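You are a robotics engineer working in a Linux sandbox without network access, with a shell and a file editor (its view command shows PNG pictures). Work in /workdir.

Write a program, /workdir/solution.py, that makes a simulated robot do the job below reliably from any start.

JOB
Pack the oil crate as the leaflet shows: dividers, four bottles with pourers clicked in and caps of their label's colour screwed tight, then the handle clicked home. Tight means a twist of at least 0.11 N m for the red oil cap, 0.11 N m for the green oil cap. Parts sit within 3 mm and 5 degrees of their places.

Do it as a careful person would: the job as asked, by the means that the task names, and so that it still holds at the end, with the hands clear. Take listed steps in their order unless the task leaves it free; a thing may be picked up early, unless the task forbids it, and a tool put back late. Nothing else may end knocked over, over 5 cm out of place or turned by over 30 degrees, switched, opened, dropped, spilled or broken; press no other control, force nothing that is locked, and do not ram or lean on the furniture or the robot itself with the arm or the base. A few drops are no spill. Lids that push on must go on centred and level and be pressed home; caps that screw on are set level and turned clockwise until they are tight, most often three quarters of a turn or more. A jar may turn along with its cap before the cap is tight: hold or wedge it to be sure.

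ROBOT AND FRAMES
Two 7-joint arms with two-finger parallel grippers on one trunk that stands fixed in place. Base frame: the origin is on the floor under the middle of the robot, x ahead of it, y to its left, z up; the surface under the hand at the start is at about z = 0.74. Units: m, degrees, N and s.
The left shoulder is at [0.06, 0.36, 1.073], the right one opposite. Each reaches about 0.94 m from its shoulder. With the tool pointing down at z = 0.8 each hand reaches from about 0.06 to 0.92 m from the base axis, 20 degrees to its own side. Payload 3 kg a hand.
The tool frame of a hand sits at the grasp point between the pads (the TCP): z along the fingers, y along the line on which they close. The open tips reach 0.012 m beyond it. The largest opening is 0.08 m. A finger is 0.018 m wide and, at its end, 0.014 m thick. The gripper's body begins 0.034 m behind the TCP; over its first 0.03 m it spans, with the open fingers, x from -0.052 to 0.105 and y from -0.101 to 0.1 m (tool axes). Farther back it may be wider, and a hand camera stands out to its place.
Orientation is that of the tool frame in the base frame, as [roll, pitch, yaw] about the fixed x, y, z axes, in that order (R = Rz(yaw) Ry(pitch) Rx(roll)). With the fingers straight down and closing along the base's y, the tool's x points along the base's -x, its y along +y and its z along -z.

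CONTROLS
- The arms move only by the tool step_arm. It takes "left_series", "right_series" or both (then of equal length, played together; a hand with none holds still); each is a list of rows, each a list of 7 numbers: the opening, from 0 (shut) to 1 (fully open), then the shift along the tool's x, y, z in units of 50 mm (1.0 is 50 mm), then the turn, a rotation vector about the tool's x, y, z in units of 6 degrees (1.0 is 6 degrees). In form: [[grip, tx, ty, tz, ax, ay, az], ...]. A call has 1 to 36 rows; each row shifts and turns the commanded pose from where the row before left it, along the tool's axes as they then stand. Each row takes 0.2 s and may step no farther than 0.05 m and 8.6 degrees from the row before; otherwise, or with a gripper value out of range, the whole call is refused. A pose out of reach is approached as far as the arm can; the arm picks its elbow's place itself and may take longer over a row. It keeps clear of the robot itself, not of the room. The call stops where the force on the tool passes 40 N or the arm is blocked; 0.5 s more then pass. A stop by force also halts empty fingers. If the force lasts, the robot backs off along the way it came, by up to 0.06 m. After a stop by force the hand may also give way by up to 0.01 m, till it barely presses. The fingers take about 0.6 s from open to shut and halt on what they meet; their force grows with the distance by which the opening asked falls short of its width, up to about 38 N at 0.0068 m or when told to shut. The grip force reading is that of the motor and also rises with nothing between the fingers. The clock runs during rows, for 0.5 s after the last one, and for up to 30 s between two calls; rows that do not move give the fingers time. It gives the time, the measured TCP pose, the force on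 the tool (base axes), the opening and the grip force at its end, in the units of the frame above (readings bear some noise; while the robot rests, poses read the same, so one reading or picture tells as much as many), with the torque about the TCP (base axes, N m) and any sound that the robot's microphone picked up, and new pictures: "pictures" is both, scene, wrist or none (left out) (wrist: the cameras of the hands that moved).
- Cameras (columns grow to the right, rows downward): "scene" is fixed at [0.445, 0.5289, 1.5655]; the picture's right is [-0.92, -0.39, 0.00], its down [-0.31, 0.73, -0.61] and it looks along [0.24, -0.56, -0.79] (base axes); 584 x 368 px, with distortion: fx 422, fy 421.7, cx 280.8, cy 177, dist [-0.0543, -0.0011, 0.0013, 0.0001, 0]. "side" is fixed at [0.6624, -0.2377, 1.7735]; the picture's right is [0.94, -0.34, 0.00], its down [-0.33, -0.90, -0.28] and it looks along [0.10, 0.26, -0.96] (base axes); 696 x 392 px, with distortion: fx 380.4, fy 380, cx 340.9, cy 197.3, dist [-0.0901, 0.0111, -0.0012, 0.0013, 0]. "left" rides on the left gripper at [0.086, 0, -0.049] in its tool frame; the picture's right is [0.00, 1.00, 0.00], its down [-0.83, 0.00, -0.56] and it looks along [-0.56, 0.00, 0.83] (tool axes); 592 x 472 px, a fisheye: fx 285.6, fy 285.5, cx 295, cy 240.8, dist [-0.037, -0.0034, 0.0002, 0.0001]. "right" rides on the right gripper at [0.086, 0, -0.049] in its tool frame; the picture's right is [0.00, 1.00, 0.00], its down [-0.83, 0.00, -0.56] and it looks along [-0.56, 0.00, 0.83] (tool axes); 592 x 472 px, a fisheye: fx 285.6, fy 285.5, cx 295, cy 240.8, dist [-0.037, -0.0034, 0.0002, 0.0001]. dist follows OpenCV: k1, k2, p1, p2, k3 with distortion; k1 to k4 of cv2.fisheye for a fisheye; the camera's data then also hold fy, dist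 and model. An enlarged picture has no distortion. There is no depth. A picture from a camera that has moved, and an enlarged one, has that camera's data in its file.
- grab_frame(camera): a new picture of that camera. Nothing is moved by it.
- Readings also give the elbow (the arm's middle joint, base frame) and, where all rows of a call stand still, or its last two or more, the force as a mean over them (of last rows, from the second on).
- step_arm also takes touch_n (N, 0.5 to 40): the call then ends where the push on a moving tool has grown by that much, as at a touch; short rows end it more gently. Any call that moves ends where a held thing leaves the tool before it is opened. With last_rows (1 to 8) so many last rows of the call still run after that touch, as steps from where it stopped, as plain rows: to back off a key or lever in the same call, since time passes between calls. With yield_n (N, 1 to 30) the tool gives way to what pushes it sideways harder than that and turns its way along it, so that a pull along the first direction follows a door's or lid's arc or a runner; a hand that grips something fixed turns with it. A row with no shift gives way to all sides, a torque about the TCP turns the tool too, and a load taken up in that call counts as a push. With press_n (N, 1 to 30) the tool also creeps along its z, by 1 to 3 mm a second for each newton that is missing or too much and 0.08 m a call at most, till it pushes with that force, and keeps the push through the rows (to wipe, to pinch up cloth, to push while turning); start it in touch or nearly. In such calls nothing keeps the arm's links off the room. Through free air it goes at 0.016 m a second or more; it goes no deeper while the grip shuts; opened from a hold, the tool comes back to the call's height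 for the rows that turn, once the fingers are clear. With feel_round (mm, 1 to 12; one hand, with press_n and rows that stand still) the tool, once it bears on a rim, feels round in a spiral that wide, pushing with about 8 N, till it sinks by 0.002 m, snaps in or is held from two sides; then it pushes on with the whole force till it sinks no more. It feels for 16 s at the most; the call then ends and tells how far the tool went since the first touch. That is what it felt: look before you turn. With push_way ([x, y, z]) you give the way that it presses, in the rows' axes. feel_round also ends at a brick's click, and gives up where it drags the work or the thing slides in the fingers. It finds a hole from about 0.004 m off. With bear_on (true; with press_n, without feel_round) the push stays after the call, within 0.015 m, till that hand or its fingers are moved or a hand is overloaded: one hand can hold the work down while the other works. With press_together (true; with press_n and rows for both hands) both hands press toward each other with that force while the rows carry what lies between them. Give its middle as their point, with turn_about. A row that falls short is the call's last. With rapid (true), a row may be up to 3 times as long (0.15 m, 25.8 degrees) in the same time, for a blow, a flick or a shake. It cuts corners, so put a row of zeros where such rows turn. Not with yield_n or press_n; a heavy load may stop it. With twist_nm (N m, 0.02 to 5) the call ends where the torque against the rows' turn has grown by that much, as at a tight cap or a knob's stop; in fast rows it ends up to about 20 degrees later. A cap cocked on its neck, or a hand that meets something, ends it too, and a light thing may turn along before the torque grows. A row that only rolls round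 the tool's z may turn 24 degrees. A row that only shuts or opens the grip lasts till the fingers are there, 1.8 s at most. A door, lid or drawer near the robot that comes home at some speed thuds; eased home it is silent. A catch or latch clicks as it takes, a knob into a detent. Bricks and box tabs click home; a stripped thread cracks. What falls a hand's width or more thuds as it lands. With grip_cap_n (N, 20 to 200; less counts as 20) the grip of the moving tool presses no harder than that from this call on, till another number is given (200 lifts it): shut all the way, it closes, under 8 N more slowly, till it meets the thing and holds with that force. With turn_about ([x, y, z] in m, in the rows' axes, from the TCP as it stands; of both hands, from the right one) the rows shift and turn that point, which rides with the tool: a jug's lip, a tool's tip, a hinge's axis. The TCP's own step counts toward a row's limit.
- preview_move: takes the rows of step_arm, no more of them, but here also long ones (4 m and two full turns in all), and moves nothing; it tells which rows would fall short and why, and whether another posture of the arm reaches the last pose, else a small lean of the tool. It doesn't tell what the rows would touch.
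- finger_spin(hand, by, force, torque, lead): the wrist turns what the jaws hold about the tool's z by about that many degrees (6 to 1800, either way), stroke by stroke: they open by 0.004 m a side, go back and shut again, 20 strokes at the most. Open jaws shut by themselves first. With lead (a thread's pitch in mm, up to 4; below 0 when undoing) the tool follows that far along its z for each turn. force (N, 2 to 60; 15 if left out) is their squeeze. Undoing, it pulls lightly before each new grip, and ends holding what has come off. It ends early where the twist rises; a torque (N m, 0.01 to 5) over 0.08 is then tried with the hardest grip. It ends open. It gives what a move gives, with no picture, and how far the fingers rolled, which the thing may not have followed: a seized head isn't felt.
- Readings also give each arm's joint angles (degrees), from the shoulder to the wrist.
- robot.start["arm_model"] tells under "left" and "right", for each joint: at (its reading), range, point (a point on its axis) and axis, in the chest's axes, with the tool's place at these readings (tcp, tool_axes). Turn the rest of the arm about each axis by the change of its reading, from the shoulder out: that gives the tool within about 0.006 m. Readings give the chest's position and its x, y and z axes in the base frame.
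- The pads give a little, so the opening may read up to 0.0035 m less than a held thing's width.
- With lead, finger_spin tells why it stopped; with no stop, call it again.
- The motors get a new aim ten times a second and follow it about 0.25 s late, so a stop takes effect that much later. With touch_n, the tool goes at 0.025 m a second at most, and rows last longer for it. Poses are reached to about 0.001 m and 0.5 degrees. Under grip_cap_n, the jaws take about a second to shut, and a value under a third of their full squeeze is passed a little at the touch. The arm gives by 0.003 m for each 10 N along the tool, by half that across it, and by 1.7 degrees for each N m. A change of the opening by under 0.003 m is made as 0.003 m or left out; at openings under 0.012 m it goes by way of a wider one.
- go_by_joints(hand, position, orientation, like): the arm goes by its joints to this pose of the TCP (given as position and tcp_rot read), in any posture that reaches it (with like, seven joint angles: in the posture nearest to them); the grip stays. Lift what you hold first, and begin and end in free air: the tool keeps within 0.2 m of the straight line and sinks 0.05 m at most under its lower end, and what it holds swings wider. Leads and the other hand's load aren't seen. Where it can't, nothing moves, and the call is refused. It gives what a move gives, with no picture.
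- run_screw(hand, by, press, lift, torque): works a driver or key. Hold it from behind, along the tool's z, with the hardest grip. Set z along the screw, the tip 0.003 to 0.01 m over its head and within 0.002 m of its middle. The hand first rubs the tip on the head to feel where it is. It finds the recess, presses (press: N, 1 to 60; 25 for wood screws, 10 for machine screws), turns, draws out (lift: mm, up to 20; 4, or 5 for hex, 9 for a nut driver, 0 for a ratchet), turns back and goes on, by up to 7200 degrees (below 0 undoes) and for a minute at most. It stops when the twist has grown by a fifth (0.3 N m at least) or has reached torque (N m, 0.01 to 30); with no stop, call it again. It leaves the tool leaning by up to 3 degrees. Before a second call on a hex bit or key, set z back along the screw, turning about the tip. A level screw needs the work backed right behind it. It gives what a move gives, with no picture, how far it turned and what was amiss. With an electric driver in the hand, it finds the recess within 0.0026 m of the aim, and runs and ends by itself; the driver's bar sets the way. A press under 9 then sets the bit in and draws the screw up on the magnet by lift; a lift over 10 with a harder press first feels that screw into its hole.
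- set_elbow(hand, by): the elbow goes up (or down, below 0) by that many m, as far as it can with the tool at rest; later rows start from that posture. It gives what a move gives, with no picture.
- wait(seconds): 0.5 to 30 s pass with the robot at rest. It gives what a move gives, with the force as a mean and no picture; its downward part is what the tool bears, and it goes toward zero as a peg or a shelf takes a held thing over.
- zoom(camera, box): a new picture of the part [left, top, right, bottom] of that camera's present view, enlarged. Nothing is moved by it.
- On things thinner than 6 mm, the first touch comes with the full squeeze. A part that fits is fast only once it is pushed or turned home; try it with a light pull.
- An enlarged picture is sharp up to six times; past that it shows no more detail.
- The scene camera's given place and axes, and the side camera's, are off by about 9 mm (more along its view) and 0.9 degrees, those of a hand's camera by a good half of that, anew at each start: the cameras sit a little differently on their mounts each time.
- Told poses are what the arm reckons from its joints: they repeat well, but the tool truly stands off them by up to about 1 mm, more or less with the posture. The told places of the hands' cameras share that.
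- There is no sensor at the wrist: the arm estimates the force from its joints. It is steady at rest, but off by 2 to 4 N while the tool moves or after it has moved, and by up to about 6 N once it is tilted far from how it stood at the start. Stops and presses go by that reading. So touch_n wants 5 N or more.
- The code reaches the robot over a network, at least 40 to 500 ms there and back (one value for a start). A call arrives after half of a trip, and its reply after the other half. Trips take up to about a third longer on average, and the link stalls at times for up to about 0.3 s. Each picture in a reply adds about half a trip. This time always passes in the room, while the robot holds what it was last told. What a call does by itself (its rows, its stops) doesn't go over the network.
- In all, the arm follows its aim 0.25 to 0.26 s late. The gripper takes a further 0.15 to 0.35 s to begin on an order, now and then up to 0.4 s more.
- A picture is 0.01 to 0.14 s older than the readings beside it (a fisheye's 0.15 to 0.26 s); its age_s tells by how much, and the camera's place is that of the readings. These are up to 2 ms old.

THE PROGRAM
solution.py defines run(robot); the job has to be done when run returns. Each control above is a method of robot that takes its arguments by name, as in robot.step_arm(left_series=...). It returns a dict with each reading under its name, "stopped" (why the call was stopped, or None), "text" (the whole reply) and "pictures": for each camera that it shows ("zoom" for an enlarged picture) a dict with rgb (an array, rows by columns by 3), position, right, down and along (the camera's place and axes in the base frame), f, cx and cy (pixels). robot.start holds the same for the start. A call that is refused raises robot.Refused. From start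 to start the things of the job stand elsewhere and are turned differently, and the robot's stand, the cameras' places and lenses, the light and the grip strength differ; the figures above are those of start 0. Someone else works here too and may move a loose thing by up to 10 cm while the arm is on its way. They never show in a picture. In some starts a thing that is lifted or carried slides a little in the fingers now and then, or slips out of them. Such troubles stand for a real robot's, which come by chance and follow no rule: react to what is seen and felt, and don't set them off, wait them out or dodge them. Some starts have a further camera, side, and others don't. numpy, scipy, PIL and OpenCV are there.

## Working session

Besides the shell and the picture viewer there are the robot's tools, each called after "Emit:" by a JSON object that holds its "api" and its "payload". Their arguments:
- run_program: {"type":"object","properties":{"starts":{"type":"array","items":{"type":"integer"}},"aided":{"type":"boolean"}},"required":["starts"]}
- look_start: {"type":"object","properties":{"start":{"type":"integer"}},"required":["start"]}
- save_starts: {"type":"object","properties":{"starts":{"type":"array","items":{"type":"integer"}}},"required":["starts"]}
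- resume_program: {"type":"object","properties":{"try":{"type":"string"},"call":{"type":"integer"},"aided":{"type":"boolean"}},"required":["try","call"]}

Start 0 reads:
clock: 0.0
left_position: [0.4641, 0.2236, 1.0364]
left_tcp_rot: [-180.0, -0.1, 179.8]
left_wrist_force: [0.0, 0.0, 0.0]
left_torque: [0.0, 0.0, 0.0]
left_gripper_width: 0.0799
left_grip_force: 0.0
left_joint angles: [9.5, -18.7, 8.9, 143.8, 3.5, 54.8, 15.7]
left_elbow: [0.034, 0.351, 1.3979]
right_position: [0.6035, -0.2393, 1.0227]
right_tcp_rot: [-180.0, 0.0, 180.0]
right_wrist_force: [0.0, 0.0, 0.0]
right_torque: [0.0, 0.0, 0.0]
right_gripper_width: 0.0799
right_grip_force: 0.0
right_joint angles: [7.6, 4.4, 5.0, 120.5, -0.5, 55.1, 12.8]
right_elbow: [0.1639, -0.3391, 1.3822]
chest position: [0.0, -0.0, 1.073]
chest axes: [[1.0, 0.0, 0.0], [0.0, 1.0, 0.0], [0.0, 0.0, 1.0]]
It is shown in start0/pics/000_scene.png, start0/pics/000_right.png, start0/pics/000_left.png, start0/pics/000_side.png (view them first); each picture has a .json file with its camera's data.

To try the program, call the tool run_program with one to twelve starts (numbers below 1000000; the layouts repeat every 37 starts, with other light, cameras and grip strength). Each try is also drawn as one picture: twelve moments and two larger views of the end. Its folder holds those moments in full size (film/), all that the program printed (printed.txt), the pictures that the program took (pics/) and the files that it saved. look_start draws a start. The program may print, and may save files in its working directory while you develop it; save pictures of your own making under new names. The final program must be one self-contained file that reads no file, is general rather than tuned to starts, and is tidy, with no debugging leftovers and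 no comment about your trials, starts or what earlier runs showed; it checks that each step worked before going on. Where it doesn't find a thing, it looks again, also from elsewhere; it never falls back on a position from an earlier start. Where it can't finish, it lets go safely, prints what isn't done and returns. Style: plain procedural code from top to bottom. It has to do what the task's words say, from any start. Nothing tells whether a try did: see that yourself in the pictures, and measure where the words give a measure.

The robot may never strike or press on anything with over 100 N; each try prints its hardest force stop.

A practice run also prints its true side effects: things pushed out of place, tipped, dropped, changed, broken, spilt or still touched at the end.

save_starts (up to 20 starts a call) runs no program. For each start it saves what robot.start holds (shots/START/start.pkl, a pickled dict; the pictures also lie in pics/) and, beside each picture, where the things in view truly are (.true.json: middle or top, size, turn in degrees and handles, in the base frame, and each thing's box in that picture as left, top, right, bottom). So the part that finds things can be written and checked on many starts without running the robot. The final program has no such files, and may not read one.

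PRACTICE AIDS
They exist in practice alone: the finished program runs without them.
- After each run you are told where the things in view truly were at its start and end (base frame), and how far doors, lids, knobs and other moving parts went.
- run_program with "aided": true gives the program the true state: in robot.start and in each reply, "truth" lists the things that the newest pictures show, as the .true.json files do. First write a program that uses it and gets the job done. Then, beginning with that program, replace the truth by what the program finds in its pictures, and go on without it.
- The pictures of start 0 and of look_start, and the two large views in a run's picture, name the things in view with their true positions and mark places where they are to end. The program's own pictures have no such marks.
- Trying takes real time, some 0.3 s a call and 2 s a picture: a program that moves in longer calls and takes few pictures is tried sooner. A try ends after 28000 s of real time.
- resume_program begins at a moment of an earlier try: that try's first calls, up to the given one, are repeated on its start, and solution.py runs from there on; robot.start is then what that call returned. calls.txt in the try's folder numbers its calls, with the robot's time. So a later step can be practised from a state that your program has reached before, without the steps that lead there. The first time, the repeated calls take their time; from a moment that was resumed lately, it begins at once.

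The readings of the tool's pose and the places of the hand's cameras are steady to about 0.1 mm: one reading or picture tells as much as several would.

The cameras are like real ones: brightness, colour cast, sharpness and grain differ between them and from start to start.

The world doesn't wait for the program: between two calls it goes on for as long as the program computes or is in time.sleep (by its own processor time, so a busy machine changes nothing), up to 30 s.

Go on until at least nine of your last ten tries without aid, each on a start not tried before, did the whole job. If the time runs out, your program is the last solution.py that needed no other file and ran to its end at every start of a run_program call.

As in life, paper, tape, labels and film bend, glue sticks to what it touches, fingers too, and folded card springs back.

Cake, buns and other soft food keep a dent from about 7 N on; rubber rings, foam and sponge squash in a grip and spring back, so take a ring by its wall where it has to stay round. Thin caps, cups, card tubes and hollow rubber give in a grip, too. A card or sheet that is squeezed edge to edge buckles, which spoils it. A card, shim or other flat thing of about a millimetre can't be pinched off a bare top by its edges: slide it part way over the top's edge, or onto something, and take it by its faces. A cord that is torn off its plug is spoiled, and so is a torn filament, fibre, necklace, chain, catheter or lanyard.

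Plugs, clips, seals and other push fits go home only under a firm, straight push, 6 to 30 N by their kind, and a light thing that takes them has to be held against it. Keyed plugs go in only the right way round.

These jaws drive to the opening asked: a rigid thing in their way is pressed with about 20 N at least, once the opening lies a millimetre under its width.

```bash
cd /workdir; ls -laR . | head -50; nproc; free -g; python3 -c "import numpy, scipy, cv2, PIL; print(numpy.__version__, scipy.__version__, cv2.__version__, PIL.__version__)"; python3 --version
```

```text
.:
total 16
drwxr-xr-x  4 agent agent 4096 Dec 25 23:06 .
drwxr-xr-x 22 root  root  4096 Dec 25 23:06 ..
drwxr-xr-x  2 agent agent 4096 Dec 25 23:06 pics
drwxr-xr-x  3 agent agent 4096 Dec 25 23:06 start0

./pics:
total 8
drwxr-xr-x 2 agent agent 4096 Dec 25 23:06 .
drwxr-xr-x 4 agent agent 4096 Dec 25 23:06 ..

./start0:
total 12
drwxr-xr-x 3 agent agent 4096 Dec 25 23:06 .
drwxr-xr-x 4 agent agent 4096 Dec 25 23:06 ..
drwxr-xr-x 2 agent agent 4096 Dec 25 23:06 pics

./start0/pics:
total 1552
drwxr-xr-x 2 agent agent   4096 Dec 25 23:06 .
drwxr-xr-x 3 agent agent   4096 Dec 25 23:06 ..
-rw-r--r-- 1 agent agent    269 Jan  1  1970 000_left.json
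-rw-r--r-- 1 agent agent 376942 Jan  1  1970 000_left.png
-rw-r--r-- 1 agent agent    274 Jan  1  1970 000_right.json
-rw-r--r-- 1 agent agent 397137 Jan  1  1970 000_right.png
-rw-r--r-- 1 agent agent    276 Jan  1  1970 000_scene.json
-rw-r--r-- 1 agent agent 356828 Jan  1  1970 000_scene.png
-rw-r--r-- 1 agent agent    277 Jan  1  1970 000_side.json
-rw-r--r-- 1 agent agent 422210 Jan  1  1970 000_side.png
2
               total        used        free      shared  buff/cache   available
Mem:               3           0           3           0           0           3
Swap:              0           0           0
2.3.5 1.16.1 4.12.0 12.3.0
Python 3.13.15
```

View /workdir/start0/pics/000_scene.png

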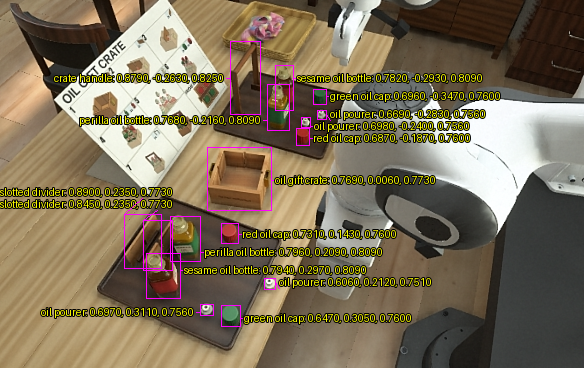

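View /workdir/start0/pics/000_side.png

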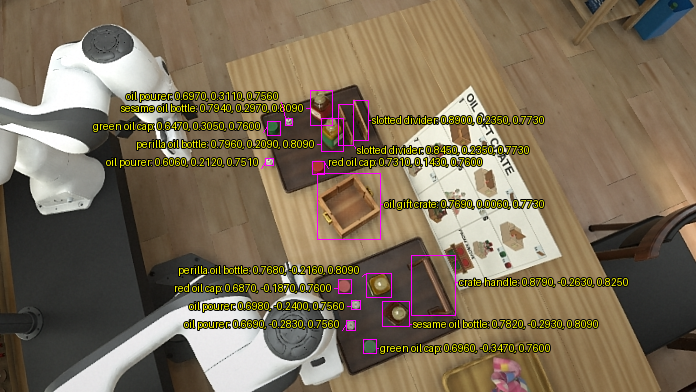

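View /workdir/start0/pics/000_left.png

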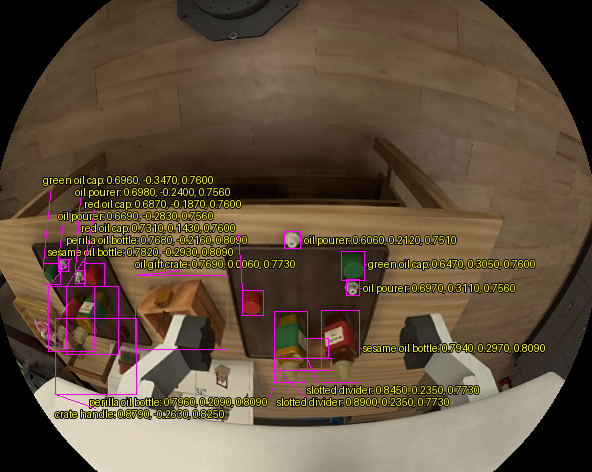

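View /workdir/start0/pics/000_right.png

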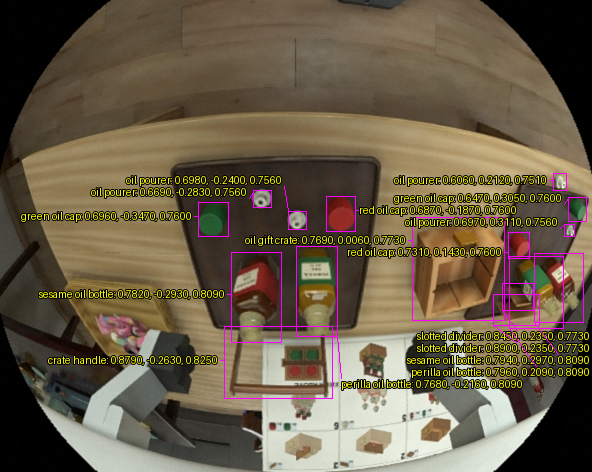

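Emit:
{"api": "save_starts", "payload": {"starts": [0,1,2,3,4,5,6,7,8,9,10,11,12,13,14,15,16,17,18,19]}}

```text
shots/0: start.pkl, pics/000_scene.true.json, pics/000_right.true.json, pics/000_left.true.json, pics/000_side.true.json
shots/1: start.pkl, pics/000_scene.true.json, pics/000_right.true.json, pics/000_left.true.json, pics/000_side.true.json
shots/2: start.pkl, pics/000_scene.true.json, pics/000_right.true.json, pics/000_left.true.json, pics/000_side.true.json
shots/3: start.pkl, pics/000_scene.true.json, pics/000_right.true.json, pics/000_left.true.json, pics/000_side.true.json
shots/4: start.pkl, pics/000_scene.true.json, pics/000_right.true.json, pics/000_left.true.json, pics/000_side.true.json
shots/5: start.pkl, pics/000_scene.true.json, pics/000_right.true.json, pics/000_left.true.json, pics/000_side.true.json
shots/6: start.pkl, pics/000_scene.true.json, pics/000_right.true.json, pics/000_left.true.json, pics/000_side.true.json
shots/7: start.pkl, pics/000_scene.true.json, pics/000_right.true.json, pics/000_left.true.json, pics/000_side.true.json
shots/8: start.pkl, pics/000_scene.true.json, pics/000_right.true.json, pics/000_left.true.json, pics/000_side.true.json
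shots/9: start.pkl, pics/000_scene.true.json, pics/000_right.true.json, pics/000_left.true.json, pics/000_side.true.json
shots/10: start.pkl, pics/000_scene.true.json, pics/000_right.true.json, pics/000_left.true.json, pics/000_side.true.json
shots/11: start.pkl, pics/000_scene.true.json, pics/000_right.true.json, pics/000_left.true.json, pics/000_side.true.json
shots/12: start.pkl, pics/000_scene.true.json, pics/000_right.true.json, pics/000_left.true.json, pics/000_side.true.json
shots/13: start.pkl, pics/000_scene.true.json, pics/000_right.true.json, pics/000_left.true.json, pics/000_side.true.json
shots/14: start.pkl, pics/000_scene.true.json, pics/000_right.true.json, pics/000_left.true.json, pics/000_side.true.json
shots/15: start.pkl, pics/000_scene.true.json, pics/000_right.true.json, pics/000_left.true.json, pics/000_side.true.json
shots/16: start.pkl, pics/000_scene.true.json, pics/000_right.true.json, pics/000_left.true.json, pics/000_side.true.json
shots/17: start.pkl, pics/000_scene.true.json, pics/000_right.true.json, pics/000_left.true.json, pics/000_side.true.json
shots/18: start.pkl, pics/000_scene.true.json, pics/000_right.true.json, pics/000_left.true.json, pics/000_side.true.json
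shots/19: start.pkl, pics/000_scene.true.json, pics/000_right.true.json, pics/000_left.true.json, pics/000_side.true.json
```

```bash
cd /workdir; cat start0/pics/*.json; ls -R shots | head -40
```

```text
{"position": [0.3789, 0.2241, 1.0845], "right": [0.0028, 1.0, 0.0], "down": [0.8284, -0.0023, 0.5601], "along": [0.5601, -0.0015, -0.8284], "f": 285.6, "cx": 295.0, "cy": 240.8, "fy": 285.5, "dist": [-0.037, -0.0034, 0.0002, 0.0001], "model": "fisheye", "age_s": 0.233}{"position": [0.5177, -0.2398, 1.0718], "right": [-0.0006, 1.0, -0.0014], "down": [0.8266, 0.0013, 0.5627], "along": [0.5627, -0.0008, -0.8267], "f": 285.6, "cx": 295.0, "cy": 240.8, "fy": 285.5, "dist": [-0.037, -0.0034, 0.0002, 0.0001], "model": "fisheye", "age_s": 0.186}{"position": [0.445, 0.5289, 1.5655], "right": [-0.9189, -0.3944, 0.0], "down": [-0.3131, 0.7296, -0.608], "along": [0.2398, -0.5587, -0.7939], "f": 422.0, "cx": 280.8, "cy": 177.0, "fy": 421.7, "dist": [-0.0543, -0.0011, 0.0013, 0.0001, 0], "model": "radial", "age_s": 0.074}{"position": [0.6624, -0.2377, 1.7735], "right": [0.9391, -0.3436, 0.0], "down": [-0.3301, -0.902, -0.2782], "along": [0.0956, 0.2613, -0.9605], "f": 380.4, "cx": 340.9, "cy": 197.3, "fy": 380.0, "dist": [-0.0901, 0.0111, -0.0012, 0.0013, 0], "model": "radial", "age_s": 0.113}shots:
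0
1
10
11
12
13
14
15
16
17
18
19
2
3
4
5
6
7
8
9

shots/0:
pics
start.pkl

shots/0/pics:
000_left.json
000_left.png
000_left.true.json
000_right.json
000_right.png
000_right.true.json
000_scene.json
000_scene.png
000_scene.true.json
000_side.json
000_side.png
000_side.true.json
```

```bash
cd /workdir; cat shots/0/pics/000_scene.true.json; echo; python3 -c "
import pickle
d=pickle.load(open('shots/0/start.pkl','rb'))
for k,v in d.items():
    if k=='pictures':
        for c,p in v.items(): print(c,{a:(b if a!='rgb' else b.shape) for a,b in p.items()})
    else: print(k,repr(v))
"
```

```text
{"time_s": 0.0, "things": [{"name": "oil gift crate", "centre": [0.769, 0.006, 0.773], "size": [0.141, 0.12, 0.066], "yaw": 13.0, "tilt": 0, "foot_top_z": [0.74, 0.806], "box": [207, 147, 271, 210]}, {"name": "slotted divider", "centre": [0.845, 0.235, 0.773], "size": [0.108, 0.005, 0.056], "yaw": -90.0, "tilt": 0, "foot_top_z": [0.745, 0.801], "box": [143, 220, 172, 270]}, {"name": "slotted divider", "centre": [0.89, 0.235, 0.773], "size": [0.108, 0.005, 0.056], "yaw": -90.0, "tilt": 180, "foot_top_z": [0.745, 0.801], "box": [124, 214, 161, 268]}, {"name": "sesame oil bottle", "centre": [0.794, 0.297, 0.809], "size": [0.047, 0.047, 0.128], "yaw": -57.0, "tilt": 0, "foot_top_z": [0.745, 0.873], "box": [146, 253, 180, 298]}, {"name": "sesame oil bottle", "centre": [0.782, -0.293, 0.809], "size": [0.047, 0.047, 0.128], "yaw": -61.0, "tilt": 0, "foot_top_z": [0.745, 0.873], "box": [275, 65, 293, 110]}, {"name": "perilla oil bottle", "centre": [0.796, 0.209, 0.809], "size": [0.047, 0.047, 0.128], "yaw": 26.0, "tilt": 0, "foot_top_z": [0.745, 0.873], "box": [170, 216, 200, 261]}, {"name": "perilla oil bottle", "centre": [0.768, -0.216, 0.809], "size": [0.047, 0.047, 0.128], "yaw": -88.0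, "tilt": 0, "foot_top_z": [0.745, 0.873], "box": [267, 84, 289, 130]}, {"name": "oil pourer", "centre": [0.697, 0.311, 0.756], "size": [0.022, 0.022, 0.023], "yaw": 63.0, "tilt": 0, "foot_top_z": [0.745, 0.768], "box": [200, 304, 213, 315]}, {"name": "red oil cap", "centre": [0.731, 0.143, 0.76], "size": [0.032, 0.032, 0.03], "yaw": -2.0, "tilt": 0, "foot_top_z": [0.745, 0.775], "box": [221, 223, 238, 243]}, {"name": "oil pourer", "centre": [0.669, -0.283, 0.756], "size": [0.022, 0.022, 0.023], "yaw": 30.0, "tilt": 0, "foot_top_z": [0.745, 0.768], "box": [317, 110, 326, 119]}, {"name": "red oil cap", "centre": [0.687, -0.187, 0.76], "size": [0.032, 0.032, 0.03], "yaw": 29.0, "tilt": 0, "foot_top_z": [0.745, 0.775], "box": [296, 128, 309, 145]}, {"name": "oil pourer", "centre": [0.606, 0.212, 0.751], "size": [0.022, 0.022, 0.023], "yaw": 109.0, "tilt": 0, "foot_top_z": [0.74, 0.763], "box": [264, 278, 275, 289]}, {"name": "green oil cap", "centre": [0.647, 0.305, 0.76], "size": [0.032, 0.032, 0.03], "yaw": -5.0, "tilt": 0, "foot_top_z": [0.745, 0.775], "box": [221, 305, 240, 326]}, {"name": "oil pourer", "centre": [0.698, -0.24, 0.756], "size": [0.022, 0.022, 0.023], "yaw": -88.0, "tilt": 0, "foot_top_z": [0.745, 0.768], "box": [301, 117, 310, 127]}, {"name": "green oil cap", "centre": [0.696, -0.347, 0.76], "size": [0.032, 0.032, 0.03], "yaw": 168.0, "tilt": 0, "foot_top_z": [0.745, 0.775], "box": [313, 89, 326, 104]}, {"name": "crate handle", "centre": [0.879, -0.263, 0.825], "size": [0.132, 0.018, 0.16], "yaw": -88.0, "tilt": 0, "foot_top_z": [0.745, 0.905], "box": [230, 41, 260, 114]}]}
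stopped None
text 'clock: 0.0\nleft_position: [0.4641, 0.2236, 1.0364]\nleft_tcp_rot: [-180.0, -0.1, 179.8]\nleft_wrist_force: [0.0, 0.0, 0.0]\nleft_torque: [0.0, 0.0, 0.0]\nleft_gripper_width: 0.0799\nleft_grip_force: 0.0\nleft_joint angles: [9.5, -18.7, 8.9, 143.8, 3.5, 54.8, 15.7]\nleft_elbow: [0.034, 0.351, 1.3979]\nright_position: [0.6035, -0.2393, 1.0227]\nright_tcp_rot: [-180.0, 0.0, 180.0]\nright_wrist_force: [0.0, 0.0, 0.0]\nright_torque: [0.0, 0.0, 0.0]\nright_gripper_width: 0.0799\nright_grip_force: 0.0\nright_joint angles: [7.6, 4.4, 5.0, 120.5, -0.5, 55.1, 12.8]\nright_elbow: [0.1639, -0.3391, 1.3822]\nchest position: [0.0, -0.0, 1.073]\nchest axes: [[1.0, 0.0, 0.0], [0.0, 1.0, 0.0], [0.0, 0.0, 1.0]]'
clock 0.0
left_position [0.4641, 0.2236, 1.0364]
left_tcp_rot [-180.0, -0.1, 179.8]
left_wrist_force [0.0, 0.0, 0.0]
left_torque [0.0, 0.0, 0.0]
left_gripper_width 0.0799
left_grip_force 0.0
left_joint angles [9.5, -18.7, 8.9, 143.8, 3.5, 54.8, 15.7]
left_elbow [0.034, 0.351, 1.3979]
right_position [0.6035, -0.2393, 1.0227]
right_tcp_rot [-180.0, 0.0, 180.0]
right_wrist_force [0.0, 0.0, 0.0]
right_torque [0.0, 0.0, 0.0]
right_gripper_width 0.0799
right_grip_force 0.0
right_joint angles [7.6, 4.4, 5.0, 120.5, -0.5, 55.1, 12.8]
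right_elbow [0.1639, -0.3391, 1.3822]
chest position [0.0, -0.0, 1.073]
chest axes [[1.0, 0.0, 0.0], [0.0, 1.0, 0.0], [0.0, 0.0, 1.0]]
scene {'position': array([0.445 , 0.5289, 1.5655]), 'right': array([-0.9189, -0.3944,  0.    ]), 'down': array([-0.3131,  0.7296, -0.608 ]), 'along': array([ 0.2398, -0.5587, -0.7939]), 'f': 422.0, 'cx': 280.8, 'cy': 177.0, 'fy': 421.7, 'dist': array([-0.0543, -0.0011,  0.0013,  0.0001,  0.    ]), 'model': 'radial', 'age_s': 0.074, 'rgb': (368, 584, 3)}
right {'position': array([ 0.5177, -0.2398,  1.0718]), 'right': array([-6.0e-04,  1.0e+00, -1.4e-03]), 'down': array([0.8266, 0.0013, 0.5627]), 'along': array([ 5.627e-01, -8.000e-04, -8.267e-01]), 'f': 285.6, 'cx': 295.0, 'cy': 240.8, 'fy': 285.5, 'dist': array([-0.037 , -0.0034,  0.0002,  0.0001]), 'model': 'fisheye', 'age_s': 0.186, 'rgb': (472, 592, 3)}
left {'position': array([0.3789, 0.2241, 1.0845]), 'right': array([0.0028, 1.    , 0.    ]), 'down': array([ 0.8284, -0.0023,  0.5601]), 'along': array([ 0.5601, -0.0015, -0.8284]), 'f': 285.6, 'cx': 295.0, 'cy': 240.8, 'fy': 285.5, 'dist': array([-0.037 , -0.0034,  0.0002,  0.0001]), 'model': 'fisheye', 'age_s': 0.233, 'rgb': (472, 592, 3)}
side {'position': array([ 0.6624, -0.2377,  1.7735]), 'right': array([ 0.9391, -0.3436,  0.    ]), 'down': array([-0.3301, -0.902 , -0.2782]), 'along': array([ 0.0956,  0.2613, -0.9605]), 'f': 380.4, 'cx': 340.9, 'cy': 197.3, 'fy': 380.0, 'dist': array([-0.0901,  0.0111, -0.0012,  0.0013,  0.    ]), 'model': 'radial', 'age_s': 0.113, 'rgb': (392, 696, 3)}
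arm_model {'left': {'at': [9.52, -18.67, 8.86, 143.83, 3.46, 54.83, 15.75], 'range': [[-164.0, 164.0], [-99.0, 99.0], [-164.0, 164.0], [6.0, 174.0], [-164.0, 164.0], [-33.0, 179.0], [-209.0, 119.0]], 'point': [[0.06, 0.36, 0.0], [0.06, 0.36, 0.0], [-0.0398, 0.3767, 0.2994], [0.0343, 0.3514, 0.3255], [0.38, 0.2477, 0.1707], [0.38, 0.2477, 0.1707], [0.4644, 0.2236, 0.0635]], 'axis': [[0.0, 0.0, -1.0], [0.1653, 0.9862, 0.0], [0.3158, -0.0529, -0.9474], [0.3073, 0.9503, 0.0493], [-0.7847, 0.2237, 0.5781], [0.2743, 0.9617, 0.0001], [0.0024, -0.0008, 1.0]], 'slides': [False, False, False, False, False, False, False], 'tcp': [0.4641, 0.2237, -0.0365], 'tool_axes': [[-1.0, 0.003, 0.0024], [0.003, 1.0, 0.0008], [-0.0024, 0.0008, -1.0]]}, 'right': {'at': [7.6, 4.42, 5.0, 120.51, -0.5, 55.07, 12.85], 'range': [[-164.0, 164.0], [-99.0, 99.0], [-164.0, 164.0], [6.0, 174.0], [-164.0, 164.0], [-33.0, 179.0], [-209.0, 119.0]], 'point': [[0.06, -0.36, 0.0], [0.06, -0.36, 0.0], [0.0841, -0.3568, 0.3151], [0.1644, -0.3388, 0.3087], [0.5176, -0.2589, 0.1566], [0.5176, -0.2589, 0.1566], [0.6034, -0.2394, 0.0497]], 'axis': [[0.0, 0.0, 1.0], [-0.1322, 0.9912, 0.0], [0.0763, 0.0102, 0.997], [-0.2179, 0.976, 0.0067], [0.7995, 0.1824, -0.5722], [-0.2228, 0.9749, -0.0005], [0.0005, -0.0004, -1.0]], 'slides': [False, False, False, False, False, False, False], 'tcp': [0.6035, -0.2394, -0.0503], 'tool_axes': [[-1.0, -0.0004, -0.0005], [-0.0004, 1.0, -0.0004], [0.0005, -0.0004, -1.0]]}}
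```

Emit:
{"api": "save_starts", "payload": {"starts": [20,21,22,23,24,25,26,27,28,29,30,31,32,33,34,35,36]}}

```text
shots/20: start.pkl, pics/000_scene.true.json, pics/000_right.true.json, pics/000_left.true.json, pics/000_side.true.json
shots/21: start.pkl, pics/000_scene.true.json, pics/000_right.true.json, pics/000_left.true.json, pics/000_side.true.json
shots/22: start.pkl, pics/000_scene.true.json, pics/000_right.true.json, pics/000_left.true.json, pics/000_side.true.json
shots/23: start.pkl, pics/000_scene.true.json, pics/000_right.true.json, pics/000_left.true.json, pics/000_side.true.json
shots/24: start.pkl, pics/000_scene.true.json, pics/000_right.true.json, pics/000_left.true.json, pics/000_side.true.json
shots/25: start.pkl, pics/000_scene.true.json, pics/000_right.true.json, pics/000_left.true.json, pics/000_side.true.json
shots/26: start.pkl, pics/000_scene.true.json, pics/000_right.true.json, pics/000_left.true.json, pics/000_side.true.json
shots/27: start.pkl, pics/000_scene.true.json, pics/000_right.true.json, pics/000_left.true.json, pics/000_side.true.json
shots/28: start.pkl, pics/000_scene.true.json, pics/000_right.true.json, pics/000_left.true.json, pics/000_side.true.json
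shots/29: start.pkl, pics/000_scene.true.json, pics/000_right.true.json, pics/000_left.true.json, pics/000_side.true.json
shots/30: start.pkl, pics/000_scene.true.json, pics/000_right.true.json, pics/000_left.true.json, pics/000_side.true.json
shots/31: start.pkl, pics/000_scene.true.json, pics/000_right.true.json, pics/000_left.true.json, pics/000_side.true.json
shots/32: start.pkl, pics/000_scene.true.json, pics/000_right.true.json, pics/000_left.true.json, pics/000_side.true.json
shots/33: start.pkl, pics/000_scene.true.json, pics/000_right.true.json, pics/000_left.true.json, pics/000_side.true.json
shots/34: start.pkl, pics/000_scene.true.json, pics/000_right.true.json, pics/000_left.true.json, pics/000_side.true.json
shots/35: start.pkl, pics/000_scene.true.json, pics/000_right.true.json, pics/000_left.true.json, pics/000_side.true.json
shots/36: start.pkl, pics/000_scene.true.json, pics/000_right.true.json, pics/000_left.true.json, pics/000_side.true.json
```

```bash
cd /workdir; mkdir -p tools view; cat > tools/mont.py <<'E'
import sys, cv2, numpy as np
def montage(files, cols, out, w=None, labels=None):
    ims=[cv2.imread(f) if isinstance(f,str) else f for f in files]
    if w: ims=[cv2.resize(i,(w,int(i.shape[0]*w/i.shape[1])),interpolation=cv2.INTER_AREA if w<i.shape[1] else cv2.INTER_CUBIC) for i in ims]
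    H=max(i.shape[0] for i in ims); W=max(i.shape[1] for i in ims)
    rows=(len(ims)+cols-1)//cols
    M=np.zeros((rows*H,cols*W,3),np.uint8)
    for k,i in enumerate(ims):
        r,c=divmod(k,cols); M[r*H:r*H+i.shape[0],c*W:c*W+i.shape[1]]=i
        t=labels[k] if labels else (files[k].split('/')[-1] if isinstance(files[k],str) else str(k))
        cv2.putText(M,str(t),(c*W+4,r*H+16),0,0.5,(0,255,255),1)
    cv2.imwrite(out,M)
if __name__=='__main__':
    montage(sys.argv[4:],int(sys.argv[2]),sys.argv[1],int(sys.argv[3]) or None)
E
python3 -c "
import sys; sys.path.insert(0,'tools')
from mont import *
montage([f'shots/{i}/pics/000_scene.png' for i in range(12)],3,'view/a.png',584,list(range(12)))
"
```

```text
(no output)
```

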